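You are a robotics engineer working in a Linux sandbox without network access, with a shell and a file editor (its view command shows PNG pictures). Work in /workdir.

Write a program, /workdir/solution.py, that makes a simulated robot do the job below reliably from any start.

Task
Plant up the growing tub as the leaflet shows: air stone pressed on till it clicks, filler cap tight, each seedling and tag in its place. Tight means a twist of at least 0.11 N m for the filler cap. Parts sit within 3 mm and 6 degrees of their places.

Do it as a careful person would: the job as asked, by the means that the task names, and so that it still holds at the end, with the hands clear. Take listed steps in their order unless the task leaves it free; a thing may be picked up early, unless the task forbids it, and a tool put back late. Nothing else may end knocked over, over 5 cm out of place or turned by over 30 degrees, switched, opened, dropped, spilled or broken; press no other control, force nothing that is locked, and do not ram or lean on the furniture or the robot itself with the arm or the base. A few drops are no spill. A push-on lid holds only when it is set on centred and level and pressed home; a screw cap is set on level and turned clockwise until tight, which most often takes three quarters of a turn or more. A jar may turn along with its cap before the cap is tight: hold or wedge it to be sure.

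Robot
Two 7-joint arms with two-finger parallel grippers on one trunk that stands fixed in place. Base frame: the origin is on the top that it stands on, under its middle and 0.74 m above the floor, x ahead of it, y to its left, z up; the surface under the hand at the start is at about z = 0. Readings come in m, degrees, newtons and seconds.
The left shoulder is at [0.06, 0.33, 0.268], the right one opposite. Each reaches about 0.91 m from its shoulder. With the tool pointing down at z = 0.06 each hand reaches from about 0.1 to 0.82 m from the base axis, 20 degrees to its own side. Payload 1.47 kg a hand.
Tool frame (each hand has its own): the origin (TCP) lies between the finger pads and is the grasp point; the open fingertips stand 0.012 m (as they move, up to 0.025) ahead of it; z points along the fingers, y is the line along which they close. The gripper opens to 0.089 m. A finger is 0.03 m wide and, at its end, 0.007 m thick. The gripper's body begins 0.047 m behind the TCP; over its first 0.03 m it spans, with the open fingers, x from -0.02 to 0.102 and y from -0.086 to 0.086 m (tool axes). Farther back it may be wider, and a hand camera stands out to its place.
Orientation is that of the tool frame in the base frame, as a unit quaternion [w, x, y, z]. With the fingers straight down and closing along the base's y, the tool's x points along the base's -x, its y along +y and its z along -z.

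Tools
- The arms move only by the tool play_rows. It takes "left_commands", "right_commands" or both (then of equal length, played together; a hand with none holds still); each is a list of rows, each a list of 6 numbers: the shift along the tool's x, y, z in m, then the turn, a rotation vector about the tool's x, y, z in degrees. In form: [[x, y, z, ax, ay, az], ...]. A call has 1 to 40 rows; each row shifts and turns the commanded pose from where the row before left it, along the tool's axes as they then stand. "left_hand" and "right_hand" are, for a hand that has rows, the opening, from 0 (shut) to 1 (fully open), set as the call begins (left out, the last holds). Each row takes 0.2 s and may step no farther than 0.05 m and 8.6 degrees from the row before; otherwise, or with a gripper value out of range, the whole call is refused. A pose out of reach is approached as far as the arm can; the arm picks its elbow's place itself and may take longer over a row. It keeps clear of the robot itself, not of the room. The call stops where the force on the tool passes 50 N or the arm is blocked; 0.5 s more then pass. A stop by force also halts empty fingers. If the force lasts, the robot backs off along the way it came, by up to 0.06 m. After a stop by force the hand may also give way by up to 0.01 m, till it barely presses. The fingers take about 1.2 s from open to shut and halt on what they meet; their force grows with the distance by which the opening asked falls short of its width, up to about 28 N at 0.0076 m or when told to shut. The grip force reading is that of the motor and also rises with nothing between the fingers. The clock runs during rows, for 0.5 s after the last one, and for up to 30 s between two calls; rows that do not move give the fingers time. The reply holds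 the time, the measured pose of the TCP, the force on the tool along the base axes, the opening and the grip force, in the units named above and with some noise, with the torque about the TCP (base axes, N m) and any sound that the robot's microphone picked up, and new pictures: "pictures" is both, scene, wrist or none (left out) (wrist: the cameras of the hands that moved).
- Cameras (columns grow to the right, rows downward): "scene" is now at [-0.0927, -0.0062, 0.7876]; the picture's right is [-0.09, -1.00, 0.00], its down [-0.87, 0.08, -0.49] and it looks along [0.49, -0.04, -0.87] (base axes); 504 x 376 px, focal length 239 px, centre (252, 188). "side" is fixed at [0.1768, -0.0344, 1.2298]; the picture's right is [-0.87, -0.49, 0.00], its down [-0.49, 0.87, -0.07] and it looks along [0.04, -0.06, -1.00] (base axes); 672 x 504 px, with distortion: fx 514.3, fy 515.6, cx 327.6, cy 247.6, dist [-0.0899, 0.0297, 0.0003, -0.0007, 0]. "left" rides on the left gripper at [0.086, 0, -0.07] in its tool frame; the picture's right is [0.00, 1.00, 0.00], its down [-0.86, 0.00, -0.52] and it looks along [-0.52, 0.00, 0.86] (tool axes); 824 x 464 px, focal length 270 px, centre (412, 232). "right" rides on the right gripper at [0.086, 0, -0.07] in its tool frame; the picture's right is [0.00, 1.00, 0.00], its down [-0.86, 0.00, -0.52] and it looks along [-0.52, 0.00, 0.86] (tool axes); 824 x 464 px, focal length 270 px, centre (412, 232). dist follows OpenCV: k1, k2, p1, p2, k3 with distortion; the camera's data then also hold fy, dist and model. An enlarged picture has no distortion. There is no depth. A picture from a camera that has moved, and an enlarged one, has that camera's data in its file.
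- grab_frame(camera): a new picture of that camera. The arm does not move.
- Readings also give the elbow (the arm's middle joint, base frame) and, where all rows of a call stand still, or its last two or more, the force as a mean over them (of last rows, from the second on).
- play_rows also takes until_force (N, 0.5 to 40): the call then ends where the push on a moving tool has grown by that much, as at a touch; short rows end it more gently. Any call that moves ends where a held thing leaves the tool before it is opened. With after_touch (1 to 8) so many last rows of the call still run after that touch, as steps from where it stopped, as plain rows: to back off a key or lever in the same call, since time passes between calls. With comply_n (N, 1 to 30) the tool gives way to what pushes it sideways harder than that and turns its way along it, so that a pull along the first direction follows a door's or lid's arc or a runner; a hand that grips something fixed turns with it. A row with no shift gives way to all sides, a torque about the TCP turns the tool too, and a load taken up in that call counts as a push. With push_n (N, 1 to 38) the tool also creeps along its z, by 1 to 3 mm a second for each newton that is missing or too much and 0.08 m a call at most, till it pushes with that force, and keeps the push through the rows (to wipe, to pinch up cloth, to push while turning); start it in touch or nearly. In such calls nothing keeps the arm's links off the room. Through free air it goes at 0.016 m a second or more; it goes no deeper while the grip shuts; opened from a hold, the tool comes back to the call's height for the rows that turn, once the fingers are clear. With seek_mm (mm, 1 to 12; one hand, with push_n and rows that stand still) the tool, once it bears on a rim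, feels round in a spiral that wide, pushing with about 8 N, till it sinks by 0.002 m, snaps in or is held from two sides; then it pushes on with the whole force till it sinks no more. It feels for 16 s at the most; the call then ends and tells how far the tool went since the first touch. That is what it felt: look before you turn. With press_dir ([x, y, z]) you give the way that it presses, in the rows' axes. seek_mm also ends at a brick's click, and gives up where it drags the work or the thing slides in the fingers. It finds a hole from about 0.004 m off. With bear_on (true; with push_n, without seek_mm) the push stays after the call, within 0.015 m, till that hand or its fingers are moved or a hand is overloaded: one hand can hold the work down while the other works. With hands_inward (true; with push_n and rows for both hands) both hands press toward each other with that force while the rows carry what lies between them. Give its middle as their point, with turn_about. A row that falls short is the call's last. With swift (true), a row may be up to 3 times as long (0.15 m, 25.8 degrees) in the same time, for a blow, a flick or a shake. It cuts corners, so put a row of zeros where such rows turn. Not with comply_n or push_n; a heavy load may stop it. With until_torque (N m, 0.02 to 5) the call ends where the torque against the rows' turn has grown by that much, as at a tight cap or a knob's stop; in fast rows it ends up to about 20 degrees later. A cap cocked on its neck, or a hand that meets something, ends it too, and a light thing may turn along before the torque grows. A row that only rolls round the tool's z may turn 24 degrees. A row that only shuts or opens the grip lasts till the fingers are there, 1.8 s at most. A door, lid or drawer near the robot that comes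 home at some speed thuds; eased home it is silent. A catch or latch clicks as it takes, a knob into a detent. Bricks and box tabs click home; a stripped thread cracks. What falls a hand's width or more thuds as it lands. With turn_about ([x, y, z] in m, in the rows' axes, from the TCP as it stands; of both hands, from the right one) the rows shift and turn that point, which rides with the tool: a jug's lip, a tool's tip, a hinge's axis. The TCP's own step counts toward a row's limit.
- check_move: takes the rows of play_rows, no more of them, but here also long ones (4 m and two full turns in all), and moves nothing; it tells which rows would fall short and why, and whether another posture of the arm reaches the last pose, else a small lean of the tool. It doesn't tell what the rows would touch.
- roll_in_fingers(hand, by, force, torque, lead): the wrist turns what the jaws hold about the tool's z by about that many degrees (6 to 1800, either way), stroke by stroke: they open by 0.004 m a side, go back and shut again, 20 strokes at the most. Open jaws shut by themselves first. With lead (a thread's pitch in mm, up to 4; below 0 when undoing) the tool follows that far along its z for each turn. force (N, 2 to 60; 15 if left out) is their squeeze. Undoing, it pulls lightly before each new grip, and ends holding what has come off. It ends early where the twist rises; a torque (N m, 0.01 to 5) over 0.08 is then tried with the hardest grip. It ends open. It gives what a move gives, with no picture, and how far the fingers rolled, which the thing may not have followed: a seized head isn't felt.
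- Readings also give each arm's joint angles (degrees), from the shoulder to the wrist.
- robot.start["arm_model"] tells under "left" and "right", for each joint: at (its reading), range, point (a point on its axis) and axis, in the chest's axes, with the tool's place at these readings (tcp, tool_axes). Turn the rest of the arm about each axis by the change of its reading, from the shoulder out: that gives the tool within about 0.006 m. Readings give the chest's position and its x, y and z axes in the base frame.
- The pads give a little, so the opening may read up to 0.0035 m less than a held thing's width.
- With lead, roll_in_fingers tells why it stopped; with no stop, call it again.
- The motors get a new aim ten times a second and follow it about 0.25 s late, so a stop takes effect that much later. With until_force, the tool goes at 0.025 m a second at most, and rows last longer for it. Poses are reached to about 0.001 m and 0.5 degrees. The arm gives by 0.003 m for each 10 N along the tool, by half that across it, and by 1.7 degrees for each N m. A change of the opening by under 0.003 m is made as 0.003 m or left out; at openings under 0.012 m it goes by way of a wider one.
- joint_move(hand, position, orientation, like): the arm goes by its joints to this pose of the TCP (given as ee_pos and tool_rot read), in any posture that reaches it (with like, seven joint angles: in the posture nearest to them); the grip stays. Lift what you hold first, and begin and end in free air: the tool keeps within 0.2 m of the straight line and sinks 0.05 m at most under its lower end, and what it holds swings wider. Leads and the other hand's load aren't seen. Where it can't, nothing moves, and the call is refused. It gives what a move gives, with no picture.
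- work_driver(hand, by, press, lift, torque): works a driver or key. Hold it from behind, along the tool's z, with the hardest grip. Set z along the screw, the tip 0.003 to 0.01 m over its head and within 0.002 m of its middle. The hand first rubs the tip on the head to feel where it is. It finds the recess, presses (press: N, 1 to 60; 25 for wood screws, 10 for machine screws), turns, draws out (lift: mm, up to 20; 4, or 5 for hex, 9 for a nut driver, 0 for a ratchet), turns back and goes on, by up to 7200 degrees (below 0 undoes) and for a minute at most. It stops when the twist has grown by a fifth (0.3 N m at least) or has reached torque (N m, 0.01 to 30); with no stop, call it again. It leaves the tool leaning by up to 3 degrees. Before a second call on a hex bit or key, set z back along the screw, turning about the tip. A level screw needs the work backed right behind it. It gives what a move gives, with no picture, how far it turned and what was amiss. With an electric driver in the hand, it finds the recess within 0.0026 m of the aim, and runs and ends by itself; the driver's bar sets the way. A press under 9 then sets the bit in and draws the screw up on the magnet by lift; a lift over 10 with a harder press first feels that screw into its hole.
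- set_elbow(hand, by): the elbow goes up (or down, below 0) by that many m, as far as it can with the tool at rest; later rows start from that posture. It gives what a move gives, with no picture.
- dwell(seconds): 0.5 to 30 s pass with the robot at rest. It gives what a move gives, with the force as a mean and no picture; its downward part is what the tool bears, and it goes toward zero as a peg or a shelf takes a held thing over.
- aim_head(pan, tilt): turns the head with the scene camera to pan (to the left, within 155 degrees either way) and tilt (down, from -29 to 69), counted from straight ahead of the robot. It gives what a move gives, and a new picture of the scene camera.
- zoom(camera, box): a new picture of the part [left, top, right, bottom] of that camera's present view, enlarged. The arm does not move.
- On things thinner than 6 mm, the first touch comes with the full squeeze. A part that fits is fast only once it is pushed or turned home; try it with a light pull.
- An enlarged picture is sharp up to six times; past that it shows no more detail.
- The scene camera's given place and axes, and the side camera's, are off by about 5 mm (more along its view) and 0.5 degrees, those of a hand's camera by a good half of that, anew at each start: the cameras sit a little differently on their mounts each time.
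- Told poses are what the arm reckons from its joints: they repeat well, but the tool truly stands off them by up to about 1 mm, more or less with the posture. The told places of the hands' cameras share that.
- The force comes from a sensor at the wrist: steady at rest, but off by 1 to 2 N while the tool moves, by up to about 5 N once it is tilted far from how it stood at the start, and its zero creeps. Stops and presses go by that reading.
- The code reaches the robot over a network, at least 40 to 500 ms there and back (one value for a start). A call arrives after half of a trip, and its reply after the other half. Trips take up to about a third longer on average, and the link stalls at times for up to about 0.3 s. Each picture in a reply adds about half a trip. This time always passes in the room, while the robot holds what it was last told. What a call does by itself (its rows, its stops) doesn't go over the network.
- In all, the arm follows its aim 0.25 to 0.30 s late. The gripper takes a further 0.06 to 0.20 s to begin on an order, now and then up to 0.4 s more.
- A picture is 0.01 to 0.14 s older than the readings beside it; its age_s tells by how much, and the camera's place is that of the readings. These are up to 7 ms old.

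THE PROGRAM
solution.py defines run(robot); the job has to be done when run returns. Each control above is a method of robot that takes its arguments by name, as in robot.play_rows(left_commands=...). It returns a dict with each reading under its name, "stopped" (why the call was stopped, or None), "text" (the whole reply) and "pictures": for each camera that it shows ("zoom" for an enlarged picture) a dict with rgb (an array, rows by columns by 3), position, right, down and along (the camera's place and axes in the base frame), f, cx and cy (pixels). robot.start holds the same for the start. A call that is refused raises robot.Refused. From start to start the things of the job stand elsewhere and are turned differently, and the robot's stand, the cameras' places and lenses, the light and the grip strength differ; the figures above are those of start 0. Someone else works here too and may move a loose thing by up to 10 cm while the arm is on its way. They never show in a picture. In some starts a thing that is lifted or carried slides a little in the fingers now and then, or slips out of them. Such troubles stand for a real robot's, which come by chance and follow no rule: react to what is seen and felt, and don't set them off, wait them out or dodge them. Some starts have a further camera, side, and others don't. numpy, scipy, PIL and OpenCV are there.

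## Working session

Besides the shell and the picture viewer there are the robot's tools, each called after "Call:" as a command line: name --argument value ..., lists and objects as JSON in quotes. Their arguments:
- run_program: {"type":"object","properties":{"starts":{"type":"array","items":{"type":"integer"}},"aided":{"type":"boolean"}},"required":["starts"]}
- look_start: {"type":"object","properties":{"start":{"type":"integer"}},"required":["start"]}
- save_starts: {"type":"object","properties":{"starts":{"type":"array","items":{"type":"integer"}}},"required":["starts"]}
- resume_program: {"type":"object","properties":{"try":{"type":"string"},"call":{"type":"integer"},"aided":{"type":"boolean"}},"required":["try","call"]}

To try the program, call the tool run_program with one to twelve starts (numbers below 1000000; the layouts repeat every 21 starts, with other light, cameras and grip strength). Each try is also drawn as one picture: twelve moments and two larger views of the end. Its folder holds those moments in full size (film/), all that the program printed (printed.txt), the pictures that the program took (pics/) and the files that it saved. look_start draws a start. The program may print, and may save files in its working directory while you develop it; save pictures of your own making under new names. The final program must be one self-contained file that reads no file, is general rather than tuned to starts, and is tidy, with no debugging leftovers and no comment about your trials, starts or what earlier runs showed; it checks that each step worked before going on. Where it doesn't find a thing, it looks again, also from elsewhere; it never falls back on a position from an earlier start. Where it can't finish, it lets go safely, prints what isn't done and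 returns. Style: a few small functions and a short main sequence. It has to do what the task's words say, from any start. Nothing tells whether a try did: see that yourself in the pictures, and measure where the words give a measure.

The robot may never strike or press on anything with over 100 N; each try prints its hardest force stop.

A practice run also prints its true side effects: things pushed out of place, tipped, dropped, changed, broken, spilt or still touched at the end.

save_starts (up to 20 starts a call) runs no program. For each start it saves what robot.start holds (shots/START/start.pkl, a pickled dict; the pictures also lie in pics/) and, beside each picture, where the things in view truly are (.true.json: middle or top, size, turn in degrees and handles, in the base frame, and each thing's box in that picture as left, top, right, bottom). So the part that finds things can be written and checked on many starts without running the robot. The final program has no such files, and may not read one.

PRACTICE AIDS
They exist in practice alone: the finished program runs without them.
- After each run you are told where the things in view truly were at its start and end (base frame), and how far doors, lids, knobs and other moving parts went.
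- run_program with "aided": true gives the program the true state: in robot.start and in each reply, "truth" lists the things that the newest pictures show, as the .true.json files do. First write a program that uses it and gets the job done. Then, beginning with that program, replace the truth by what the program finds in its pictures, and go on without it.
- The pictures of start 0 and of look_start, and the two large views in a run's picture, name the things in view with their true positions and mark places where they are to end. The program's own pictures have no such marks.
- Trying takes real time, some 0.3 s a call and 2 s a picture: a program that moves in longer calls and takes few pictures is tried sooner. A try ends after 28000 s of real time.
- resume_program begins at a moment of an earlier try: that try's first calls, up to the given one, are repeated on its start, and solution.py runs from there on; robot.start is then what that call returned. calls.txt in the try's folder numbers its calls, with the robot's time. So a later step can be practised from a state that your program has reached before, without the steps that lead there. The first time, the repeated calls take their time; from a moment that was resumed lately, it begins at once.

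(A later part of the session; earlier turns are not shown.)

```bash
cd /workdir; cat src/d_view.py src/e_room.py
```

```text
# ---------------------------------------------------------------- pictures

class View:
    """One picture of a hand camera, and how far away the robot itself blocks each pixel."""

    def __init__(self, arm, picture, spheres):
        self.arm, self.tool = arm, arm.tool
        self.told = pose(*picture["position"])
        self.told[:3, :3] = np.array([picture["right"], picture["down"], picture["along"]]).T
        self.focal, self.centre = picture["f"], np.array([picture["cx"], picture["cy"]]) - 0.5
        height, width = picture["rgb"].shape[:2]
        pixels = np.stack(np.meshgrid(np.arange(1.5, width, 4), np.arange(1.5, height, 4)), -1)
        rays = np.dstack([(pixels - self.centre) / self.focal, np.ones(pixels.shape[:2])])
        centres = moved(inv(self.camera()), spheres[:, :3])
        along = unit(rays) @ centres.T
        pierced = ((centres ** 2).sum(1) - along ** 2 < (spheres[:, 3] + 0.002) ** 2) & (along > 0)
        cover = cv2.resize(np.where(pierced, along, 9).min(2), (width, height), interpolation=cv2.INTER_NEAREST)
        rgb = cv2.GaussianBlur(picture["rgb"].astype(np.float32), (0, 0), 0.8)
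        self.layers = np.dstack([np.log(rgb + 8), cover]).astype(np.float32)

    def camera(self, mount=None):
        return self.told @ pose(*(self.arm.mount if mount is None else mount))

    def project(self, points, mount=None):
        camera = self.camera(mount)
        local = (points - camera[:3, 3]) @ camera[:3, :3]
        return local[..., :2] / local[..., 2:].clip(1e-3) * self.focal + self.centre

    def colours(self, points, nudge=0.0):
        """Log colours, relative to the bench's grey, for a 2-D array of points; NaN where unseen."""
        u, v = np.moveaxis(self.project(points) + nudge, -1, 0).astype(np.float32)
        seen = cv2.remap(self.layers, u, v, cv2.INTER_LINEAR, borderValue=(np.nan,) * 4)
        open_view = seen[..., 3] > norm(points - self.told[:3, 3], axis=-1) - 0.04
        return np.where(open_view[..., None], seen[..., :3] - self.arm.grey, np.nan)


HUES = {
    "bright": lambda r, g, b: (r + g + b) / 3,
    "dark": lambda r, g, b: -(r + g + b) / 3,
    "blue": lambda r, g, b: b - r,
    "pale": lambda r, g, b: r + g - b,
    "red": lambda r, g, b: r - np.maximum(g, b),
    "green": lambda r, g, b: g - np.maximum(r, b),
    "purple": lambda r, g, b: np.minimum(r, b) - g,
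}


def hue(name, colours):
    return HUES[name](*np.moveaxis(colours, -1, 0))


def grid(centre, half_x, half_y, z, step=0.003):
    xs, ys = (c + np.arange(-half, half + step / 2, step) for c, half in zip(centre, (half_x, half_y)))
    return np.stack(np.meshgrid(xs, ys, [z], indexing="ij"), -1)[:, :, 0]


def mosaic(views, points):
    """The colours that the steeper views agree on."""
    layers = []
    for view in views:
        ray = points - view.told[:3, 3]
        steep = np.hypot(ray[..., 0], ray[..., 1]) < -1.2 * ray[..., 2]
        layers.append(np.where(steep[..., None], view.colours(points), np.nan))
    layers = np.sort(layers, axis=0)
    count = np.isfinite(layers).sum(0, keepdims=True)
    return sum(np.take_along_axis(layers, i.clip(0), 0)[0] for i in ((count - 1) // 2, count // 2)) / 2


def candidates(kind, views, centre, half_x, half_y, z, step=0.003):
    """Poses at which the kind's mark shows in an area, best first, with their scores."""
    name, level, contrast, pairs = kind.mark
    points = grid(centre, half_x, half_y, z + level, step)
    image = np.pad(hue(name, mosaic(views, points)).astype(np.float32) / contrast, 90, constant_values=np.nan)
    rows, columns = points.shape[:2]
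    best, best_yaw = np.full((rows, columns), -1.0), np.zeros((rows, columns))
    for yaw in kind.yaws:
        total, seen = np.zeros((2, rows, columns), np.float32)
        for pair in np.rint(moved(pose(yaw=yaw), pairs) / step).astype(int) + 90:
            inner, outer = (image[i:i + rows, j:j + columns] for i, j, _ in pair)
            rise = np.clip(inner - outer, -1, 1)
            total += np.where(np.isfinite(rise), rise, 0)
            seen += np.isfinite(rise)
        score = total / np.maximum(seen, 0.7 * len(pairs))
        best_yaw[score > best] = yaw
        best = np.maximum(best, score)
    best = cv2.GaussianBlur(best, (0, 0), 0.7)
    peaks = np.argwhere((best >= cv2.dilate(best, np.ones((11, 11)))) & (best > 0.25))
    found = [(best[i, j], pose(*points[i, j, :2], z, best_yaw[i, j])) for i, j in peaks]
    return sorted(found, key=lambda entry: -entry[0])


def edges(view, body, name, reach):
    """Find the edges near a body's outline: outline points, pixels found, normals, pixel size."""
    count = int(np.clip(norm(np.ptp(body.reshape(-1, 3), axis=0)) / 0.0007, 24, 120))
    points, tangents = silhouette(body, view.camera()[:3, 3], count)
    pixel = norm(points - view.told[:3, 3], axis=1).min() / view.focal
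    pixels = view.project(points)
    normals = unit(view.project(points + 1e-4 * tangents) - pixels)[:, ::-1] * [-1, 1]
    span = np.clip(np.ceil(reach / pixel), 2, 60)
    offsets = np.arange(-span - 2, span + 2.1, 0.5)
    colours = view.colours(points[:, None], offsets[:, None] * normals[:, None])
    seen = np.isfinite(colours).all((1, 2))
    steps = colours[seen, 1:-7] - colours[seen, 7:-1]
    slope = hue(name, steps) if name else norm(steps, axis=2)
    peak = (slope * (1 - 0.3 * (offsets[4:-4] / span) ** 2)).argmax(1)
    light = np.exp(2 * np.take_along_axis(colours[seen], (peak[:, None] + np.arange(9))[..., None], 1))
    gains = (np.diff(light, axis=1) * (light[:, -1:] - light[:, :1])).sum(2).clip(1e-12)
    shift = offsets[peak] + gains @ np.arange(0.25, 4, 0.5) / gains.sum(1)
    shift[slope.max(1) < 0.1] = 99
    return points[seen], pixels[seen] + shift[:, None] * normals[seen], normals[seen], pixel


def fit(views, outlines, T, spread, reach=0.008, axes=None, calibrate=None):
    """Adjust a pose, within its spread along some axes, until the outlines lie on the pictures' edges.

    Returns the pose and, for each view, the share of the outlines that was found.
    With calibrate, the mount of that arm's camera is adjusted as well.
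    """
    if axes is None:
        axes = pose(*moved(T, outlines[0][0]).reshape(-1, 3).mean(0))
    scale = np.r_[spread, [0.003] * 3 + [0.4] * 3 if calibrate else [0] * 6]
    free, first, x = scale > 0, inv(axes) @ T, np.zeros(12)
    for reach in reach * np.array([1, 0.6, 0.3, 0.15, 0.1]):
        found = [(view, *edges(view, moved(T, body), name, reach)) for view in views for body, name in outlines]
        found = [(view, moved(inv(T), points), pixels, normals, max(1, 0.0003 / pixel, reach / pixel / 4))
                 for view, points, pixels, normals, pixel in found]

        def misfit(values):
            x[free] = values * scale[free]
            T = axes @ pose(*x[:6]) @ first
            return np.concatenate([((view.project(moved(T, points), x[6:] if calibrate else None) - pixels) * normals).sum(1) / noise
                                   for view, points, pixels, normals, noise in found])

        def cost(values):
            error = misfit(values)
            return np.r_[np.sign(error) * np.sqrt(np.log1p(error ** 2)), values]

        error = misfit(least_squares(cost, x[free] / scale[free], max_nfev=12).x)
        T = axes @ pose(*x[:6]) @ first
        if calibrate:
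            calibrate.mount = x[6:].copy()
    hits = np.split(np.abs(error) < 1.5, np.cumsum([len(entry[1]) for entry in found])[:-1])
    shares = np.reshape([hit.mean() if len(hit) > 10 else np.nan for hit in hits], (len(views), -1))
    return T, np.nan_to_num(np.nanmean(shares, 1))


# ---------------------------------------------------------------- the room

def bench_end(view):
    """Where the grey bench gives way to the warm floor, on the robot's right."""
    points = grid((0.5, -0.675), 0.2, 0.325, 0, 0.004)
    colours = view.colours(points)
    warmth = np.where(colours.max(2) > np.log(33), -hue("blue", colours), np.nan)
    fall = np.nan_to_num(np.clip(warmth[:, :-4] - warmth[:, 4:], -0.25, 0.25)).mean(0)
    return points[0, fall.argmax() + 2, 1]


class Room:
    """The arms, the things and the free space between them. One arm works while the other rests."""

    def __init__(self, robot):
        readings = dict(robot.start)
        self.arms = [Arm(robot, side, readings) for side in ("left", "right")]
        self.end = bench_end(self.view(self.arms[1], robot.start["pictures"]["right"]))
        self.fixtures = [block(pose(0, self.end - 0.565), 2, 0.5, 2), block(pose(0.2, self.end - 0.135), 0.07, 0.1, 2),
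                         block(pose(-0.08), 0.03, 0, 1, 0.05), block(pose(-0.02), 0.06, 0, 0.08, 0.045),
                         block(pose(0.36, self.end + 1.62), 0.12, 0.5, 0.11),
                         block(pose(0.62, self.end + 1.8), 0.12, 0.5, 0.27)]
        self.fixtures += [block(arm.foot, 0, 0, 0.015, 0.066) for arm in self.arms]
        self.bench = (0.32, self.end + 0.56), 0.39, 0.58
        self.things, self.job, self.stands = [], [], []
        self.explored, self.rounds = False, itertools.count()

    def other(self, arm):
        return self.arms[arm is self.arms[0]]

    def all(self, *kinds):
        return [thing for thing in self.things if thing.kind in kinds]

    def blocks(self, without=None):
        if not self.explored:
            return self.fixtures + [block(pose(0.6), 0.1, 1, 0.27), block(pose(), 2, 2, 0.15)]
        return self.fixtures + [solid for thing in self.things if thing is not without for solid in thing.blocks()]

    def ground(self, kind, place):
        """The height at which a part comes to rest at a place: on the bench, the tub or the lid."""
        tops = {TUB: 0.084} if kind is LID else {TUB: 0.006, LID: 0.014}
        return max([0] + [thing.pose[2, 3] + tops[thing.kind] for thing in self.all(*tops)
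                          if (np.abs(moved(inv(thing.pose), place[None])[0, :2]) < (0.145, 0.09)).all()])

    def vacant(self, thing):
        """The seats and stands that a thing fits into and that no other thing takes."""
        others = [other for other in self.things if other.kind.outlines is thing.kind.outlines and other is not thing]
        return [replace(seat, kind=thing.kind) for seat in self.job + self.stands
                if seat.kind.outlines is thing.kind.outlines and all(apart(seat.pose, o.pose) > 0.015 for o in others)]

    def view(self, arm, picture):
        other = self.other(arm)
        centres, radii, _ = other.spheres(other.read("joint angles")[None], other.read("finger_gap"))
        fingers = finger_spheres(arm.read("finger_gap"))
        columns = [(*a.foot[:2, 3], z, 0.05) for a in self.arms for z in np.arange(0.03, 0.25, 0.05)]
        return View(arm, picture, np.vstack([np.c_[centres[0], radii], columns,
                                             np.c_[moved(arm.tool, fingers[:, :3]), fingers[:, 3]]]))

    def look(self, arm):
        return self.view(arm, arm.call("grab_frame", camera=arm.side)["pictures"][arm.side])

    def margin(self, arm, Q, gap, without=None, load=()):
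        """The free space around the arm in each posture."""
        centres, radii, links = arm.spheres(Q, gap, load)
        other = self.other(arm)
        theirs, their_radii, _ = other.spheres(other.rest[None], FULL_GAP)
        between = norm(centres[:, :, None] - theirs[0], axis=-1) - their_radii - radii[:, None]
        columns = [block(arm.foot, 0, 0, 0.34, 0.06), block(other.foot, 0, 0, 0.25, 0.052)]
        own = clearance(centres[:, links:], radii[links:], columns)
        around = clearance(centres, radii, self.blocks(without))
        lowest = centres[..., 2] - radii
        margin = np.minimum.reduce([around, between.min((1, 2)) - 0.06, own, lowest[:, radii > 0.02].min(1) - 0.004])
        return np.where(lowest.min(1) > -0.002, margin, -1)

    def travel(self, arm, goal):
        """Go to a posture by a free way, drawing the hand in between if need be."""
        self.rest(self.other(arm))
        start, gap = arm.read("joint angles"), arm.read("finger_gap")
        vias = [np.r_[turn, tuck, roll] for tuck in (*TUCKED, start[1:6], goal[1:6])
                for turn in (start[0], goal[0], 25) for roll in (start[6], goal[6])]
        needed = min(self.margin(arm, np.array([start, goal]), gap, load=arm.load).min(), 0.015) - 0.004
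        best, best_route = -1, None
        for route in (list(stops) for count in range(3) for stops in itertools.permutations(vias, count)):
            way = np.vstack([np.linspace(a, b, 24) for a, b in zip([start] + route, route + [goal])])
            margin = self.margin(arm, way, gap, load=arm.load).min()
            if margin > best + 0.001:
                best, best_route = margin, route
            if best > needed:
                break
        if best < min(needed, -0.004):
            raise Setback(f"there is no free way for the {arm.side} arm")
        for posture in best_route + [goal]:
            arm.swing(posture)

    def rest(self, arm):
        if np.abs(arm.read("joint angles") - arm.rest).max() > 5:
            self.travel(arm, arm.rest)

    def lookouts(self, arm, bearings):
        """High postures that look down on the bench at these bearings, counted inward."""
        postures = []
        for bearing in bearings:
            goals = np.array([arm.foot @ pose(yaw=bearing * arm.inward) @ pose(reach, 0, 0.43, 0, -lean, 180)
                              for reach, lean in ((0.38, 20), (0.42, 10), (0.46, 0))])
            Q, reached = arm.inverse(goals, arm.guess(goals, 0))
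            postures += list(Q[reached & (self.margin(arm, Q, FULL_GAP) > 0.01)][:1])
        return postures

    def make_way(self):
        """Raise both hands and give each arm a resting place at its own side."""
        for arm in self.arms:
            raised = arm.tool
            raised[1:3, 3] = np.maximum(raised[1:3, 3], [self.end + 0.1, 0.38])
            arm.slide(raised)
            arm.rest = arm.read("joint angles")
        for arm in self.arms:
            arm.rest = self.lookouts(arm, range(-50, 30, 10))[0]
            self.rest(arm)
```

```bash
cd /workdir; cat src/f_plan.py src/g_find.py
```

```text
# ---------------------------------------------------------------- planning

AMPLE = 0.012
TURNS = np.arange(0, 360, 15)
SWINGS = (0, -25, 25, -50, 50, -85, 85)
LEANS = (0, 12, -12, 24, -24, 36, -36, -42, 48, 58)


@dataclass
class Carry:
    """One way to take a thing to a seat: the grip in the thing's frame and the postures above both ends."""
    score: float
    arm: Arm
    grip: np.ndarray
    width: float
    first: np.ndarray
    last: np.ndarray
    seat: Thing


def grips(room, source, lean, seat):
    """Tool poses on a part with level jaws and a lean, the fingertips clear of the ground; and its width."""
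    kind, holds = source.kind, []
    flat = kind in TAGS and abs(source.pose[2, 1]) > 0.7
    width = 2 * kind.radius if flat else kind.width
    tips = slab(0.015, width / 2 + 0.015, tip_length(width))
    floors = [(source.pose, room.ground(kind, source.middle) + (0 if flat else 0.003))]
    floors += [(pose(), kind.grip_height if seat.base else 0.005)] * int(seat.upright)
    for turn in TURNS[::12] + 90 * flat if kind in TAGS else TURNS:
        up = (source.pose @ pose(yaw=turn))[2, :3]
        grip = pose(0, 0, kind.grip_height + 0.006, turn, np.degrees(np.arctan2(up[0], up[2])) - lean, 180)
        grip = grip @ pose(z=0.008 - tip_length(width))
        for frame, floor in floors:
            grip[:3, 3] += frame[2, :3] * max(0, floor - moved(frame @ grip, tips)[:, 2].min())
        holds += [grip] * int(abs(up[1]) < 0.2 and (grip[2, 2] < 0.03 or not seat.upright))
    return np.array(holds), width


def stances(room, arm, tools, gap, without=None):
    """For each tool pose, the best posture above it and a score for the free space on the way down."""
    swings = np.repeat(SWINGS, len(tools))
    low = np.tile(tools, (len(SWINGS), 1, 1))
    high = at_height(low, HOVER)
    above, reached = arm.inverse(high, arm.guess(high, swings))
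    below, also_reached = arm.inverse(low, above)
    score = np.where(reached & also_reached, AMPLE, -1)
    for Q in (above, below):
        spare = np.minimum(Q - EASY_RANGE[0], EASY_RANGE[1] - Q).min(1)
        score = np.minimum.reduce([score, room.margin(arm, Q, gap, without), spare * 0.001])
    for snag in arm.snags:
        near = norm(low[:, :2, 3] - snag[:2, 3], axis=1) < 0.03
        score -= 0.004 * near * (1 + (low[:, :3, 0] @ snag[:3, 0] > 0.9))
    score -= 4e-5 * np.abs(swings) + 1e-5 * np.abs(above[:, 6])
    best = score.reshape(len(SWINGS), -1).argmax(0) * len(tools) + np.arange(len(tools))
    return above[best], score[best]


def ways_round(seat, grip):
    """The turns of a seat in which a gripped thing can be set on it, from above and with level jaws."""
    seats = [replace(seat, offset=seat.offset @ pose(yaw=turn)) for turn in (TURNS if seat.kind.round else TURNS[::12])]
    seats = [seat for seat in seats if abs((seat.pose @ grip)[2, 1]) < 0.2 and (seat.pose @ grip)[2, 2] < 0.03]
    return seats if seat.upright else [seat.spun(turn) for seat in seats for turn in TURNS]


def best_carry(room, thing, source, seat, leans):
    """The best single carry of a thing from a source to a seat, with either arm."""
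    best = Carry(-1, *[None] * 6)
    for lean, arm in itertools.product(leans, room.arms):
        (holds, width), cost = grips(room, source, lean, seat), 1e-3 * abs(lean) ** 0.4
        if best.score > AMPLE - cost:
            break
        if not len(holds) or max(apart(arm.foot, source.pose), apart(arm.foot, seat.pose)) > 0.85:
            continue
        first, taking = stances(room, arm, source.pose @ holds, width + 0.027, thing)
        for i in np.argsort(-taking)[:2 - source.upright if thing.kind.round else 6]:
            seats = ways_round(seat, holds[i]) if 1.1 * taking[i] + 0.1 * AMPLE - cost > best.score else []
            if seats:
                last, setting = stances(room, arm, np.array([s.pose @ holds[i] for s in seats]), width + 0.016, thing)
                j = setting.argmax()
                score = min(taking[i], setting[j]) + 0.1 * (taking[i] + setting[j]) - cost
                if score > best.score:
                    best = Carry(score, arm, holds[i], width, first[i], last[j], seats[j])
    return best


def stopovers(room, thing, goal):
    """Free seats where a thing can be set down to be taken anew, handiest first."""
    kind = thing.kind
    if not kind.round:
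        return [seat for seat in room.vacant(thing) if min(apart(seat.pose, T) for T in (goal, thing.pose)) > 0.02]
    places = grid((0.35, room.end + 0.58), 0.25, 0.5, 0, 0.025).reshape(-1, 3)
    space = ground_gap(places, room.blocks(thing)) - kind.radius
    reach = np.min([np.abs(norm(places - arm.foot[:3, 3], axis=1) - 0.4) for arm in room.arms], 0)
    worth = np.minimum(space, 0.06) - 0.15 * norm(places - (thing.pose + goal)[:3, 3] / 2, axis=1)
    worth[(space < 0.02) | (reach > 0.22)] = -1
    spots = []
    while len(spots) < 16 and worth.max() > -1:
        spots.append(pose(*places[worth.argmax()]))
        worth[norm(places - spots[-1][:3, 3], axis=1) < 0.07] = -1
    frames = [pose(), pose(z=0.001) @ list(resting(kind))[1][1]]
    return [Thing(kind, spot @ frame) for frame in frames[:2 - thing.upright] for spot in spots]


def plan(room, thing, seat):
    """The next carry that brings a thing nearer to its seat: straight there, or to a stopover."""
    kind = thing.kind
    last_leans = LEANS if kind in TAGS else LEANS[:1] if kind is CAP else LEANS[:3]
    ready = kind in TAGS or (room.ground(kind, thing.middle) == 0 if kind is LID else thing.upright)
    best = best_carry(room, thing, thing, seat, last_leans * int(ready))
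    for stopover in stopovers(room, thing, seat.pose):
        if best.score > 0.006:
            break
        carry = best_carry(room, thing, thing, stopover, LEANS)
        if carry.score > best.score:
            after = (seat, last_leans) if stopover.upright else (Thing(kind, pose(*stopover.middle[:2])), LEANS)
            carry.score = min(carry.score, best_carry(room, thing, carry.seat, *after).score - 0.003)
            best = max(best, carry, key=lambda option: option.score)
    if best.score < -0.006:
        raise Setback(f"no arm can take the {kind.name} to its place")
    return best


# ---------------------------------------------------------------- finding things

PROUD = {CAP: 0.006, STONE: 0.002}
SUNK = {POT: 0.027, GREEN: 0.036, PURPLE: 0.036, ORANGE: 0.016, WHITE: 0.016}


def level(play):
    """How far a fit may move something that stays on its ground."""
    return [play, play, 0, 400 * play, 0, 0]


def bare_outlines(room, thing):
    """A thing's outlines, less those that its seated parts cover, and with the air stone on its barb."""
    parts = [part for part in room.things if part.base is thing and not part.away]
    outlines = thing.kind.outlines[:1] + [(body, name) for body, name in thing.kind.outlines[1:] if all(
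        norm(body.mean(0)[:2] - part.offset[:2, 3]) > 0.01 for part in parts)]
    return outlines + [(moved(part.offset, STONE.outlines[0][0]), None) for part in parts if part.kind is STONE]


def locate(room, thing, views):
    """Measure a thing where it is thought to stand. The last view has to show it."""
    outlines = bare_outlines(room, thing)
    if thing.kind is not LID and room.ground(thing.kind, thing.middle) > 0.006 * (thing.kind is TUB):
        outlines = [(body, None) for body, _ in outlines]
    T, shares = fit(views, outlines, thing.pose, level(0.01), 0.01)
    NOTE("locate", thing, T, shares)
    if shares[-1] < 0.4:
        raise Setback(f"the {thing.kind.name} is not where it was")
    thing.offset = T


def signed(kind, T, views):
    """How plainly a part's sign shows where it should, from -0.2 to 0.1."""
    if not kind.sign:
        return 0
    name, *points = kind.sign
    facing = [view for view in views if points[0][0, 2] > 0 or unit((inv(T) @ view.told)[:3, 3])[2] < -0.35]
    shown = [[hue(name, view.colours(moved(T, spots)[None])) for spots in points] for view in facing]
    marks = np.array([np.percentile(inner, 80) - outer.mean() for inner, outer in shown])
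    return np.nan_to_num(np.nanmean(np.clip(marks - 0.26, -0.2, 0.1)))


def likeness(guess, views, spread):
    """How well the pictures bear out a guess about a part, and the pose that fits them best."""
    floor = SUNK.get(guess.kind, 0) if guess.base else 0
    outlines = [(np.maximum(body, [-1, -1, floor]), None) for body, _ in guess.kind.outlines]
    T, shares = fit(views, outlines, guess.pose, spread, 0.004 + spread[0])
    return np.sort(shares)[len(views) // 3:].mean() + signed(guess.kind, T, views), T


def explore(room):
    """Look over the bench with both hand cameras, each time from somewhat other places."""
    views, shift = [], (0, -12, 8)[next(room.rounds) % 3]
    for arm in reversed(room.arms):
        own = []
        for posture in room.lookouts(arm, np.array([60, 35, 10, -20]) + shift) + [arm.rest]:
            room.travel(arm, posture)
            own.append(room.look(arm))
        bench = grid((0.25, 0.3 * arm.foot[1, 3]), 0.2, 0.33, 0, 0.01)
        arm.grey = arm.grey + np.nanmedian([view.colours(bench) for view in own], axis=(0, 1, 2))
        views += own
    return views


def look_around(room, arm, place):
    """Pictures of a place from three sides, each from high up and from as low as the hand can go."""
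    turns, rises = np.tile(TURNS, 3), np.repeat([0, 0.04, 0.08], len(TURNS))
    tools = np.array([place @ pose(0, 0, rise, turn, roll=180) @ pose(x=0.04) for turn, rise in zip(turns, rises)])
    postures, scores = stances(room, arm, tools, FULL_GAP)
    picks, views, spacing = [], [], np.where(scores > 0.003, 120.0, -999)
    while len(picks) < 3 and spacing.max() > 20:
        picks.append((spacing - 500 * rises + 1000 * scores).argmax())
        spacing = np.minimum(spacing, np.abs(wrapped(turns - turns[picks[-1]])))
    for i in sorted(picks, key=lambda i: postures[i, 6]):
        room.travel(arm, postures[i])
        views.append(room.look(arm))
        if tools[i, 2, 3] < HOVER - 0.03:
            arm.lower(tools[i], FULL_GAP)
            views.append(room.look(arm))
            arm.rise()
    return views


def sightings(room, thing, views, centre, half_x, half_y):
    """Where and how a lost thing may be lying in an area, best first, with the scores."""
    found, others = [], [other for other in room.things if not other.away and other is not thing]
    taken = room.fixtures + [solid for other in others if other.kind is LEAFLET for solid in other.blocks()]
    levels = {0} | {room.ground(thing.kind, other.middle) for other in others if other.kind in (TUB, LID)}
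    for z, (kind, frame) in itertools.product(levels, resting(thing.kind)):
        for score, T in candidates(kind, views, centre, half_x, half_y, z):
            for turn in (0, 180)[:2 - kind.round]:
                guess = Thing(thing.kind, T @ pose(yaw=turn) @ frame)
                if (room.ground(thing.kind, guess.middle) == z and ground_gap(guess.middle[None], taken) > 0
                        and not is_other(guess, others)):
                    found.append((score + signed(thing.kind, guess.pose, views), guess))
    return sorted(found, key=lambda entry: -entry[0])


def is_other(guess, others):
    """Whether a small part that is known already stands at that place."""
    return any(other.kind.radius < 0.03 and norm(other.middle - guess.middle) < 0.022 for other in others)


def recognise(room, thing, views, place):
    """The best guess of how a thing lies near a place, and how well the pictures bear it out."""
    kind, half = thing.kind, 0.09 + thing.kind.radius
    guesses = [replace(seat, offset=seat.offset @ pose(z=PROUD.get(kind, 0), pitch=lean))
               for seat in room.vacant(thing) if seat.base and apart(seat.pose, place) < half
               for lean in ((0, -7, 7) if kind in TAGS else (0,))]
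    for base in {guess.base for guess in guesses if kind is not LID}:
        base.offset = fit(views, bare_outlines(room, base), base.pose, level(0.01), 0.01)[0]
    for _, guess in sightings(room, thing, views, place[:2, 3], half, half)[:12]:
        lying = kind.round and 1 < tilt(guess.pose) < 179
        guesses += [guess.spun(turn) for turn in ((0, 45, 90, 135) if lying else (0,))]
    options = [(0, None)]
    for guess in guesses:
        score, T = likeness(guess, views, level(0.001 if guess.base else 0.006))
        if not guess.base or apart(T, guess.pose) < 0.003:
            options.append((score, guess if guess.base else Thing(kind, T)))
    for guess in guesses if max(score for score, _ in options) < 0.8 else ():
        score, T = likeness(guess, views, [0.002, 0.002, 0.0005, 3, 4, 4] if guess.base else [0.006] * 3 + [10] * 3)
        options.append((score - 0.05, replace(guess, offset=inv(guess.base.pose) @ T if guess.base else T)))
    return max(options, key=lambda option: option[0])


def identify(room, thing, place):
    """Look closely whether a thing lies near a place, and how. Returns whether it does."""
    place = at_height(pose(*place[:3, 3]), room.ground(thing.kind, place[:3, 3]) + 0.1)
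    views = []
    for arm in sorted(room.arms, key=lambda arm: abs(apart(arm.foot, place) - 0.4)):
        views += look_around(room, arm, place) if len(views) < 3 else []
    score, guess = recognise(room, thing, views, place) if views else (0, None)
    NOTE("identify", thing, guess.pose if guess else place, score, len(views), guess.base.kind.name if guess and guess.base else "")
    if score > 0.7:
        thing.offset, thing.base, thing.away = guess.offset, guess.base, False
    return score > 0.7


def search(room, thing, views):
    """Find a lost thing: where the wide views show its like, where it was last, or in a free seat."""
    leads = sightings(room, thing, views, *room.bench) + [(0.7, replace(thing))]
    leads += [(0.5, seat) for seat in room.vacant(thing)]
    tried = []
    for _, lead in sorted(leads, key=lambda lead: 0.5 * apart(lead[1].pose, thing.pose) - lead[0]):
        if len(tried) < 7 and all(apart(lead.pose, place) > 0.06 for place in tried):
            tried.append(pose(*lead.middle))
            if identify(room, thing, tried[-1]):
                return
    raise Setback(f"a {thing.kind.name} is not in sight")


def take_stock(room, views):
    """Find the large things anew, and mark the small ones as away that don't show where they were."""
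    taken = list(room.fixtures)
    for kind in (TUB, LID, LEAFLET, HOLDER, CAP, STONE, GREEN, PURPLE, POT):
        wanted = [thing for thing in room.all(kind) if not thing.base and not (thing.away and room.job)]
        found = wanted and candidates(kind, views, *room.bench, wanted[0].pose[2, 3])
        for thing in wanted:
            small = kind.radius < 0.03
            reach = 0.015 if small and room.job else 9
            T = next((T for score, T in found if score > 0.55 and apart(T, thing.pose) < reach
                      and ground_gap(T[None, :3, 3], taken) > 0.012), None)
            if T is None and not small and not room.job:
                raise Setback(f"the {kind.name} is not in sight")
            if T is not None:
                T = T @ pose(yaw=180 * (kind is not LEAFLET and T[:3, 0] @ thing.pose[:3, 0] < 0))
                thing.offset = fit(views, bare_outlines(room, thing), T, level(0.01), 0.012)[0]
            thing.away = T is None and small
            taken += thing.blocks()


def list_tags(holder, views):
    """The holder's four tags; the two redder ones are the orange ones."""
    places = [pose(x, 0, 0.012) for x in (-0.072, -0.024, 0.024, 0.072)]
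    head = grid((0, 0), 0.01, 0.01, 0, 0.004)[..., [0, 2, 1]] + [0, 0, 0.053]
    redness = [np.nanmedian([hue("red", view.colours(moved(holder.pose @ place, head))) for view in views])
               for place in places]
    return [Thing(ORANGE if rank >= 2 else WHITE, place, holder)
            for place, rank in zip(places, np.argsort(np.argsort(redness)))]


def calibrate(room, arm, far_views):
    """Learn how a hand's camera sits, from pictures of the tub or the lid."""
    thing = min(room.all(TUB, LID), key=lambda thing: apart(arm.foot, thing.pose) + 0.15 * (thing.kind is LID))
    views = look_around(room, arm, thing.pose @ pose(z=thing.kind.height + 0.07))
    own = [view for view in far_views if view.arm is arm]
    thing.offset, shares = fit(own + views, thing.kind.outlines, thing.pose, level(0.01), 0.01, calibrate=arm)
    NOTE("calibrate", thing, thing.pose, shares.round(2), arm.mount)
    if shares[-len(views):].min() < 0.4:
        raise Setback(f"the {thing.kind.name} did not stay where it was")
    return views


def face_tube(tub, views):
    """Turn the tub's frame so that its air tube leads off along +y."""
    ridges = []
    for side in (1, -1):
        strip = hue("bright", mosaic(views, moved(tub.pose, grid((0, 0.038 * side), 0.014, 0.016, 0.009, 0.002))))
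        ridges.append(np.nanmean(strip[3:-3].max(0) - np.maximum(strip[0], strip[-1])))
    tub.offset = tub.offset @ pose(yaw=180 * int(np.argmax(ridges)))
    NOTE("tube", tub, tub.pose, *ridges)


def list_job(tub, lid):
    """The leaflet's steps, in order. The lid's frame has the air tube at +y once it is on."""
    return ([Thing(STONE, pose(z=0.018), tub), Thing(LID, pose(z=0.075), tub), Thing(CAP, pose(z=0.025), lid)]
            + [Thing(POT, pose(x, y, -0.012), lid) for x, y in HOLES]
            + [Thing(PURPLE if y > 0 else GREEN, pose(x, y, -0.009), lid) for x, y in HOLES]
            + [Thing(ORANGE if x > 0 else WHITE, pose(x, y, 0.014), lid) for x, y in SLOTS])


def survey(room):
    """Find all parts, calibrate both cameras and list the job."""
    kinds = [TUB, LID, HOLDER, LEAFLET, CAP, STONE] + [GREEN, PURPLE] * 2 + [POT] * 4
    tub, lid, holder, *_ = room.things = [Thing(kind, pose(0.3), away=True) for kind in kinds]
    room.explored = False
    views = explore(room)
    take_stock(room, views)
    room.things += list_tags(holder, views)
    room.explored = True
    face_tube(tub, [view for arm in room.arms for view in calibrate(room, arm, views)])
    room.job, room.stands = list_job(tub, lid), [replace(thing) for thing in room.all(LID, *TAGS)]


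def regroup(room):
    """Look over the bench again and find whatever has moved, slipped or fallen."""
    views = explore(room)
    take_stock(room, views)
    for thing in room.things:
        if thing.away:
            search(room, thing, views)
```

```bash
cd /workdir; cat src/h_steps.py; cat build.sh; cat tmp/dbg.py; cat tmp/probe_drop2.py
```

```text
# ---------------------------------------------------------------- handling

NEAR = 0.042
PATIENCE = 18


def holds(carry):
    return abs(carry.arm.read("finger_gap") - carry.width) < min(0.005, 0.6 * carry.width)


def check_hold(carry):
    if not holds(carry):
        raise Setback(f"the {carry.seat.kind.name} is not in the fingers")


def grip_seen(carry, view):
    """The grip as the picture shows it: the part may have slid between the fingers."""
    kind, tool = carry.seat.kind, carry.arm.tool
    if kind in TAGS:
        spread = [0, 0.001, 0, 0, 0, 0] if carry.width == kind.width else [0.002, 0.001, 0.001, 0, 4, 2]
    else:
        spread = [0.001] * 3 + [2 * (kind is LID)] * 2 + [0]
    outlines = [(body, None) for body, _ in kind.outlines]
    T, shares = fit([view], outlines, tool @ inv(carry.grip), spread, 0.006, axes=tool)
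    NOTE("in hand", Thing(kind, tool @ inv(carry.grip)), T, shares)
    if shares[0] < 0.7 and kind is LID:
        raise Setback("the lid has shifted in the fingers")
    return inv(T) @ tool if shares[0] > 0.7 else carry.grip


def take(room, thing, carry):
    """Go down over a thing, measuring it on the way, and take hold of it."""
    arm, kind, views = carry.arm, thing.kind, []
    room.travel(arm, carry.first)
    top = kind.height - kind.grip_height if thing.upright else 0.03
    for rise in (0.06, 0.02):
        arm.reach(pose(z=top + rise) @ thing.pose @ carry.grip, carry.width + 0.027)
        views.append(room.look(arm))
        locate(room, thing.base or thing, views)
    if carry.width == kind.width:
        arm.reach(thing.pose @ carry.grip)
    else:
        arm.reach(pose(z=0.004) @ thing.pose @ carry.grip, carry.width + 0.011)
        arm.slide(pose(z=-0.008) @ arm.tool, 0.001, until_force=2)
    arm.play([STILL], gap=0)
    check_hold(carry)
    footprint = silhouette(kind.outlines[0][0], np.array([0, 0, 99]), 24)[0] * [1, 1, 0]
    arm.load = [np.c_[moved(inv(carry.grip), footprint), np.full(len(footprint), 0.01)]]


def bring(room, carry):
    """Carry the held thing over its seat and let it down, feeling for the way in if it catches."""
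    arm, kind, seat, views = carry.arm, carry.seat.kind, carry.seat, []
    arm.rise()
    room.travel(arm, carry.last)
    arm.clicked = False
    for rise in (NEAR, -0.006):
        check_hold(carry)
        views.append(room.look(arm))
        if seat.base and kind is not LID:
            locate(room, seat.base, views)
        goal = seat.pose @ grip_seen(carry, views[-1])
        arm.lower(pose(z=rise) @ goal, force=2 if kind in TAGS else 4)
    NOTE("short", seat, arm.tool @ inv(goal) @ seat.pose)
    proud = PROUD.get(kind, 0) if seat.base else 0
    if seat.base and arm.tool[2, 3] > goal[2, 3] + proud + 0.003:
        arm.press(10, 2, seek_mm=4)
        NOTE("short", seat, arm.tool @ inv(goal) @ seat.pose)
    check_hold(carry)
    if not -0.005 < arm.tool[2, 3] - goal[2, 3] < proud + 0.005:
        raise Setback(f"the {kind.name} does not go down into its place")


def press_home(arm):
    for force in (22, 32):
        arm.press(force, 12)
        if arm.clicked:
            return
    raise Setback("the air stone did not click")


def screw_tight(arm):
    """Turn the cap till the torque is reached. A cap that jams early or never tightens is undone again."""
    rolled, tight = 0, False
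    while not tight and rolled < 1500:
        reply = arm.call("roll_in_fingers", hand=arm.side, by=900, force=20, torque=0.2, lead=3)
        rolled, tight = rolled + max(float(reply["fingers rolled"]), 100), "torque asked for" in reply["text"]
        NOTE("rolled", rolled, arm.tool[2, 3] * 1000)
    if not tight or rolled < 400:
        arm.call("roll_in_fingers", hand=arm.side, by=-min(rolled + 200, 1000), force=20, lead=-3)
        raise Setback("the filler cap did not screw down")


def put_back(room, thing, carry):
    """Take a thing that is still held back to where it came from, or else set it down gently."""
    try:
        check_hold(carry)
        bring(room, carry)
    except Setback:
        if holds(carry):
            carry.arm.lower(at_height(carry.arm.tool, 0.02), force=3)
    thing.offset, thing.base = carry.arm.tool @ inv(carry.grip), None


def check_seat(room, arm, thing, fallen):
    """Look whether a thing sits as it was put; in doubt, look more closely how it lies."""
    view = room.look(arm)
    if thing.kind is LID:
        T, shares = fit([view], LID.outlines, thing.pose, [0.01, 0.01, 0.005, 4, 2, 2])
        NOTE("check", thing, T, shares)
        if shares[0] < 0.7 or abs(T[2, 3] - thing.pose[2, 3]) > 0.003 or tilt(T) > 1.2:
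            raise Setback("the lid does not sit level")
        return
    score, T = likeness(thing, [view], level(0.002))
    NOTE("check", thing, T, score)
    if (fallen or score < 0.65) and not identify(room, thing, thing.pose):
        raise Setback(f"the {thing.kind.name} is not where it was put")


def transfer(room, thing, carry):
    """Make one carry, fasten what needs it, let go and check the result."""
    arm, seat = carry.arm, carry.seat
    fasten = seat.base and {STONE: press_home, CAP: screw_tight}.get(thing.kind)
    if seat.base and thing.kind is LID:
        room.travel(arm, carry.last)
        locate(room, seat.base, [room.look(arm)])
    try:
        take(room, thing, carry)
        origin, thing.away = replace(thing), True
        bring(room, carry)
        if fasten:
            fasten(arm)
    except Setback:
        if arm.load:
            put_back(room, thing, replace(carry, seat=origin, last=carry.first))
        raise
    finally:
        arm.let_go(carry.width + 0.016)
    thing.offset, thing.base, thing.away = seat.offset, seat.base, False
    if not fasten:
        check_seat(room, arm, thing, not origin.upright)


def settle(thing, seat):
    """Note that a thing has its place. From the lid on, the tub is measured by its lid."""
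    if thing.kind is LID:
        thing.offset, thing.base = seat.pose, None
        seat.base.offset, seat.base.base = inv(seat.offset), thing
    else:
        thing.offset, thing.base = seat.offset, seat.base


def fill(room, seat):
    """Bring a part into a seat, by stopovers and through setbacks."""
    patience = PATIENCE
    while patience > 0:
        thing = None
        try:
            if any(thing.away for thing in room.things):
                regroup(room)
            for thing in room.all(seat.kind):
                if thing.fills(seat):
                    return settle(thing, seat)
            spare = [thing for thing in room.all(seat.kind) if not any(map(thing.fills, room.job))]
            thing = min(spare, key=lambda thing: (thing.upright, apart(thing.pose, seat.pose)))
            carry = plan(room, thing, seat)
            NOTE("CARRY", thing.kind.name, carry.arm.side, tilt(thing.pose), "->", tilt(carry.seat.pose), "lean", 180 - tilt(thing.pose @ carry.grip), 180 - tilt(carry.seat.pose @ carry.grip), carry.score * 1000)
            transfer(room, thing, carry)
            patience -= 1
        except Setback as setback:
            print("SETBACK", setback)
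            patience -= 3
            if thing:
                thing.away = True
    raise Setback(f"the {seat.kind.name} could not be put in its place")


def start(room):
    for _ in range(4):
        try:
            room.make_way()
            return survey(room)
        except Setback as setback:
            print("SETBACK", setback)
    raise Setback("the parts could not be found")


def run(robot):
    room = Room(robot)
    start(room)
    for seat in room.job:
        fill(room, seat)
    for arm in room.arms:
        room.rest(arm)
    REC.grab_frame(camera="scene")
cd /workdir; cat src/*.py tmp/dbg.py > solution.py; python3 -m py_compile solution.py && wc -l solution.py


# ---- test harness
import pickle, time, traceback, warnings
warnings.simplefilter("ignore"); np.set_printoptions(linewidth=400, suppress=True)
LOG = []; NOTES = []; REC = None
_print = print; _file = open('notes.txt', 'w')
def print(*a, **k): _print(*a, file=_file, flush=True)
TN={'tub':'growing tub','lid':'tub lid','green seedling':'green basil seedling','purple seedling':'purple basil seedling','orange tag':'experiment tag','white tag':'control tag'}
def NOTE(what, *a):
    out = f'[{len(LOG) - 1}] {what}'
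    if a and isinstance(a[0], Thing):
        th, T = a[0], a[1]; D = inv(th.pose) @ T; a = a[2:]
        NOTES.append((len(LOG) - 1, what, th.kind.name, th.pose.copy(), T.copy()))
        out += f' {th.kind.name} d={np.round((T - th.pose)[:3, 3] * 1e3, 1)} {heading(D[:3, 0]):.1f}/{tilt(T):.1f}'
        X = [t for t in (REC.truth or []) if t['name'] == TN.get(th.kind.name, th.kind.name)]
        if X and what != 'short':
            c = (T @ pose(0, 0.008 * (th.kind is TUB), th.kind.height / 2))[:3, 3]
            t = min(X, key=lambda t: norm(c - t['centre'])); e = c - t['centre']
            out += f' ERR={np.round(e * 1e3, 1)} tilt {t["tilt"]}' + ('' if th.kind.round else f' yaw {wrapped(heading(T[:3, 0]) - t["yaw"], 180):.1f}')
    print(out, *[np.round(x, 4 if np.ndim(x) else 2) if not isinstance(x, str) else x for x in a], flush=True)
class Rec:
    def __init__(s, robot):
        s.seen = {}; s.r = robot; s.start = robot.start; s.Refused = robot.Refused
        LOG.append(('start', {}, robot.start)); s.truth = robot.start.get('truth')
    def __getattr__(s, name):
        def f(**kw):
            try: r = getattr(s.r, name)(**kw)
            except s.r.Refused as e:
                print('   REFUSED', name, e, kw.get('like')); raise
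            q = dict(r)
            q['pictures'] = {k: dict(p, rgb=cv2.imencode('.jpg', p['rgb'], [1, 95, cv2.IMWRITE_JPEG_SAMPLING_FACTOR, cv2.IMWRITE_JPEG_SAMPLING_FACTOR_444])[1]) for k, p in r.get('pictures', {}).items()}
            LOG.append((name, kw, q)); s.truth = r.get('truth') or s.truth; s.seen.update({(t['name'], round(t['centre'][0], 2), round(t['centre'][1], 2)): t for t in r.get('truth', [])})
            extra = [l[:150] for l in r.get('text', '').split('\n') if 'heard' in l or 'reach' in l or 'left the' in l]
            if r.get('stopped') or extra: print('     [%d] t=%s' % (len(LOG) - 1, r.get('t')), name, str(r.get('stopped')).split(': ', 1)[-1][:45], [e for e in extra if e[:7] != 'stopped'])
            return r
        return f
_run = run
def run(robot):
    global REC
    REC = Rec(robot); t0 = time.time()
    try: _run(REC)
    except Exception: print(traceback.format_exc())
    finally:
        pickle.dump(LOG, open('log.pkl', 'wb')); pickle.dump(NOTES, open('notes.pkl', 'wb'))
        _print('calls', len(LOG), 't', LOG[-1][2].get('t'), 'real', round(time.time() - t0))

_bring = bring; DROPPED = set(); P_DROP = 0.45
def bring(room, carry):
    arm, kind = carry.arm, carry.seat.kind
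    key = (kind.name, *carry.seat.pose[:2, 3].round(2))
    if not carry.seat.base or carry.seat.base.kind is HOLDER or key in DROPPED: return _bring(room, carry)
    DROPPED.add(key)
    if RNG.random() > P_DROP * (0.4 if kind is LID else 1.5 if kind in (STONE, CAP) else 1): return _bring(room, carry)
    mode = RNG.choice(["low", "high", "way", "way", "moving", "over"]); gap = carry.width + 0.02
    if mode == "low": arm.slide(at_height(arm.tool, arm.tool[2, 3] + RNG.uniform(0.04, 0.12)), 0.02)
    else: arm.rise()
    q0 = arm.read("joint angles")
    if mode in ("way", "moving"):
        q = q0 + RNG.uniform(0.1, 0.8) * (carry.last - q0)
        if room.margin(arm, np.linspace(q0, q, 20), gap, load=arm.load).min() > 0.004: arm.swing(q)
    if mode == "over": room.travel(arm, carry.last)
    if mode == "moving":
        goal = arm.tool; goal[:2, 3] += unit((carry.seat.pose - goal)[:2, 3]) * 0.04; arm.slide(goal, 0.012, gap=gap)
    else: arm.play([STILL] * 3, gap=gap)
    arm.play([STILL], gap=0)
    print("DROP", kind.name, mode, arm.tool[:3, 3].round(3))
    check_hold(carry)
def _run(robot):
    global RNG
    RNG = np.random.default_rng(int(abs(robot.start["left_ee_pos"][0] * 1e4 + robot.start["pictures"]["left"]["f"] * 100)))
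    globals()["PATIENCE"] = 12
    room = Room(robot); start(room)
    for seat in room.job:
        try: fill(room, seat)
        except Setback as s:
            print("GAVE UP", s); REC.grab_frame(camera="scene")
            if seat.kind is LID: return
            room.things = [t for t in room.things if not t.away]
            if not [t for t in room.all(seat.kind) if not any(map(t.fills, room.job))]: print("none left")
        except ValueError: print(traceback.format_exc())
    REC.grab_frame(camera="scene")
```

```bash
cd /workdir; sh build.sh; cat tmp/pl2.py; cat tmp/brief.py; cat tmp/fin.py; cat tmp/ev.py
```

```text
1283 solution.py
from sv import *
from fake import Fake
LAY=pickle.load(open('layouts.pkl','rb')); K={k.name:k for k in (TUB,LID,LEAFLET,HOLDER,CAP,STONE,GREEN,PURPLE,POT,ORANGE,WHITE)}
def setup(s):
    rb=Fake(s,Arm); room=Room(rb); room.make_way(); room.explored=True
    for n,T,b in LAY[s]: room.things.append(Thing(K[n],T,room.things[b] if b is not None else None))
    room.job=jobs(room); room.stands=[replace(t) for t in room.all(LID,*TAGS)]
    return rb,room
def jobs(room):
    tub,lid=room.all(TUB,LID)
    return ([Thing(STONE,pose(z=.018),tub),Thing(LID,pose(z=.075),tub),Thing(CAP,pose(z=.025),lid)]+[Thing(POT,pose(*h,-.012),lid) for h in HOLES]
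      +[Thing(PURPLE if (tub.pose@pose(*h))[0,3]*0+h[1]>0 else GREEN,pose(*h,-.009),lid) for h in HOLES]+[Thing(ORANGE if h[0]>0 else WHITE,pose(*h,.014),lid) for h in SLOTS])
if __name__=='__main__':
  for s in map(int,sys.argv[1:]):
    t0=time.time(); rb,room=setup(s); out=f'{s}:'; done=[]
    for seat in jobs(room):
        th=min([t for t in room.all(seat.kind) if t not in done],key=lambda t:apart(t.pose,seat.pose)); out+=' '+seat.kind.name[:3]
        for _ in range(3):
            try:
                c=plan(room,th,seat); lean=round(np.degrees(np.arcsin(c.grip[2,0])))
                out+=f'[{c.arm.side[0]}{lean or ""} {c.score*1e3:.0f}]'
                room.travel(c.arm,c.first); th.away=True; room.travel(c.arm,c.last); th.away=False
            except Setback as e: out+='FAIL '+str(e)+str([c.arm.read('joint angles').round(),c.first.round(),c.last.round()]); break
            th.offset,th.base=c.seat.offset,c.seat.base
            if apart(th.pose,seat.pose)<.001: break
        th.offset,th.base=seat.offset,seat.base; done.append(th)
    print(out,rb.n,f'{time.time()-t0:.0f}s',flush=True)
import sys,glob,re
for d in sorted(glob.glob('/workdir/runs/'+sys.argv[1]+'*')):
    print('==',d.split('/')[-1]); last=''; prev=''; seen=set()
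    for l in open(d+'/notes.txt'):
        l=l.rstrip()
        if 'CARRY' in l: last=l; continue
        if 'locate' in l or 'in hand' in l or ' short ' in l or 'calibrate' in l or ' check ' in l: prev=l; continue
        if re.search('changed by as much|heard: snap|tube tub|it sank and bears|rose to the torque|^  File|^    [~a-z^]|^Traceback|^$|During',l) and 'thud' not in l and 'left the' not in l: continue
        if 'rolled' in l and float(l.split()[-1])<130.5 and float(l.split()[-2])>550: continue
        if 'TILTED' in l:
            l=re.sub("'size.*'yaw'",'yaw',l)[11:].replace("'",'')
            if l in seen: continue
            seen.add(l)
        if last: print('  ',last); last=''
        if ('SETBACK' in l or 'deliver' in l) and prev: print('     ',prev[:130]); prev=''
        print('     ',l.strip()[:150])
# true final offsets of seated parts in the lid's frame
import sys,glob,pickle,numpy as np
np.set_printoptions(precision=1,suppress=True,linewidth=200)
def final(d):
    L=pickle.load(open(d+'/log.pkl','rb')); S={}
    for n,kw,r in L:
        lid=[t for t in r.get('truth',[]) if t['name']=='tub lid' and abs(t['centre'][2]-.095)<.003]
        if not lid: continue
        lid=lid[0]; a=np.radians(lid['yaw']); R=np.array([[np.cos(a),np.sin(a)],[-np.sin(a),np.cos(a)]])
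        for t in r['truth']:
            p=R@(np.array(t['centre'])-lid['centre'])[:2]; k=t['name'].split()[-1]
            if k not in('pot','seedling','tag','cap') or abs(p[0])>.15 or abs(p[1])>.09 or not .06<t['centre'][2]<.135: continue
            q=np.sign(p)*([.122,.043] if k=='tag' else [0,0] if k=='cap' else [.066,.043])
            S[k,*np.round(q,3)]=(t['name'][0],(p-q)*1e3,(t['centre'][2]-{'pot':.081,'seedling':.105,'tag':.123,'cap':.109}[k])*1e3,t['tilt'])
    return S
if __name__=='__main__':
  for d in sorted(glob.glob('/workdir/runs/'+sys.argv[1]+'*')):
    S=final(d); print(d[-7:],' | '.join(k+' '+' '.join(f"{np.hypot(*v[1]):.1f}"+(f"z{v[2]:.0f}" if abs(v[2])>1.5 else '')+(f"t{v[3]}" if v[3]>1 else '') for kk,v in sorted(S.items()) if kk[0]==k) for k in('cap','pot','seedling','tag')))
from sv import *
import collections
np.set_printoptions(precision=1,suppress=True,linewidth=160)
TN=dict(NAMES)
def err(kind,T,tr):
    X=[t for t in tr if t['name']==TN.get(kind.name,kind.name)]
    if not X: return None
    c=(T@pose(0,.008*(kind is TUB),kind.height/2))[:3,3]; t=min(X,key=lambda t:norm(c-t['centre']))
    return np.r_[(c-t['centre'])*1e3,0 if kind.round else wrapped(heading(T[:3,0])-t['yaw'],180)],t
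def prepared(d):
    room,V,L,N=full(d)
    for a in room.arms:
        own=[v for v in V.values() if v.arm is a][1:6]; a.grey=np.nanmedian([v.colours(grid((.25,.3*a.foot[1,3]),.2,.33,0,.01)) for v in own],axis=(0,1,2))
    lo=0
    cal=[n for n in N if n[1]=='calibrate']; first=cal[0][0]-24
    for a,(i,w,n,P,T) in zip(room.arms,cal):
        vs=[v for j,v in V.items() if 0<j<=i and v.arm is a]; old=a.mount.copy(); a.mount=np.zeros(6)
        T,sh=fit(vs,K[n].outlines,T,level_spread(K[n]),.01,calibrate=a); a.old=old
    return room,V,L,N
if __name__=='__main__':
  R=collections.defaultdict(list)
  for s in (2,4,6,11,13):
    room,V,L,N=prepared(f'018_start{s}')
    print(s,[(a.old*[1e3,1e3,1e3,1,1,1],a.mount*[1e3,1e3,1e3,1,1,1]) for a in room.arms])
    npots=0
    for i,w,n,P,T in N:
        if i not in V or w=='short' or i>690 or 'holder' in n: continue
        k=K[n]; v=V[i]; outl=k.outlines; vs=[v]
        if i-3 in V and any(j==i-3 and m==n and x==w for j,x,m,_,_ in N) and w=='locate': vs=[V[i-3],v]
        if k is LID and s==6 and i>340: outl=outl[:1]+outl[5:]
        if k is TUB and any(t['name']=='air stone' and .03<t['centre'][2]<.036 for t in v.truth): outl=[outl[0],(moved(pose(z=.018),STONE.outlines[0][0]),None)]
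        if w=='in hand':
            g=inv(P)@v.tool; T2,sh=fit([v],[(moved(inv(g),b),None) for b,nm in outl],v.tool,[.002,.001,.002,1*(k is LID),1,0],.005); T2=T2@inv(g)
        else: T2,sh=fit(vs,outl,P,level_spread(k),.01)
        e=err(k,T2,v.truth); e0=err(k,T,v.truth)
        if e and norm(e[0][:2])<30:
            Rz=v.tool[:3,:3]*[1,1,1]; a=np.radians(heading(v.tool[:3,0])); M=np.array([[np.cos(a),np.sin(a),0,0],[-np.sin(a),np.cos(a),0,0],[0,0,1,0],[0,0,0,1]])
            R[w,n,len(vs),round(v.tool[2,3],2)==.25].append(np.r_[M@e0[0],M@e[0],sh*10])
  for k in sorted(R): A=np.array(R[k]); print(k,len(A),'old',A[:,:4].mean(0),A[:,:4].std(0),'new',A[:,4:8].mean(0),A[:,4:8].std(0),'max',np.abs(A[:,4:8]).max(0),'share',A[:,8].min().round(1))
```

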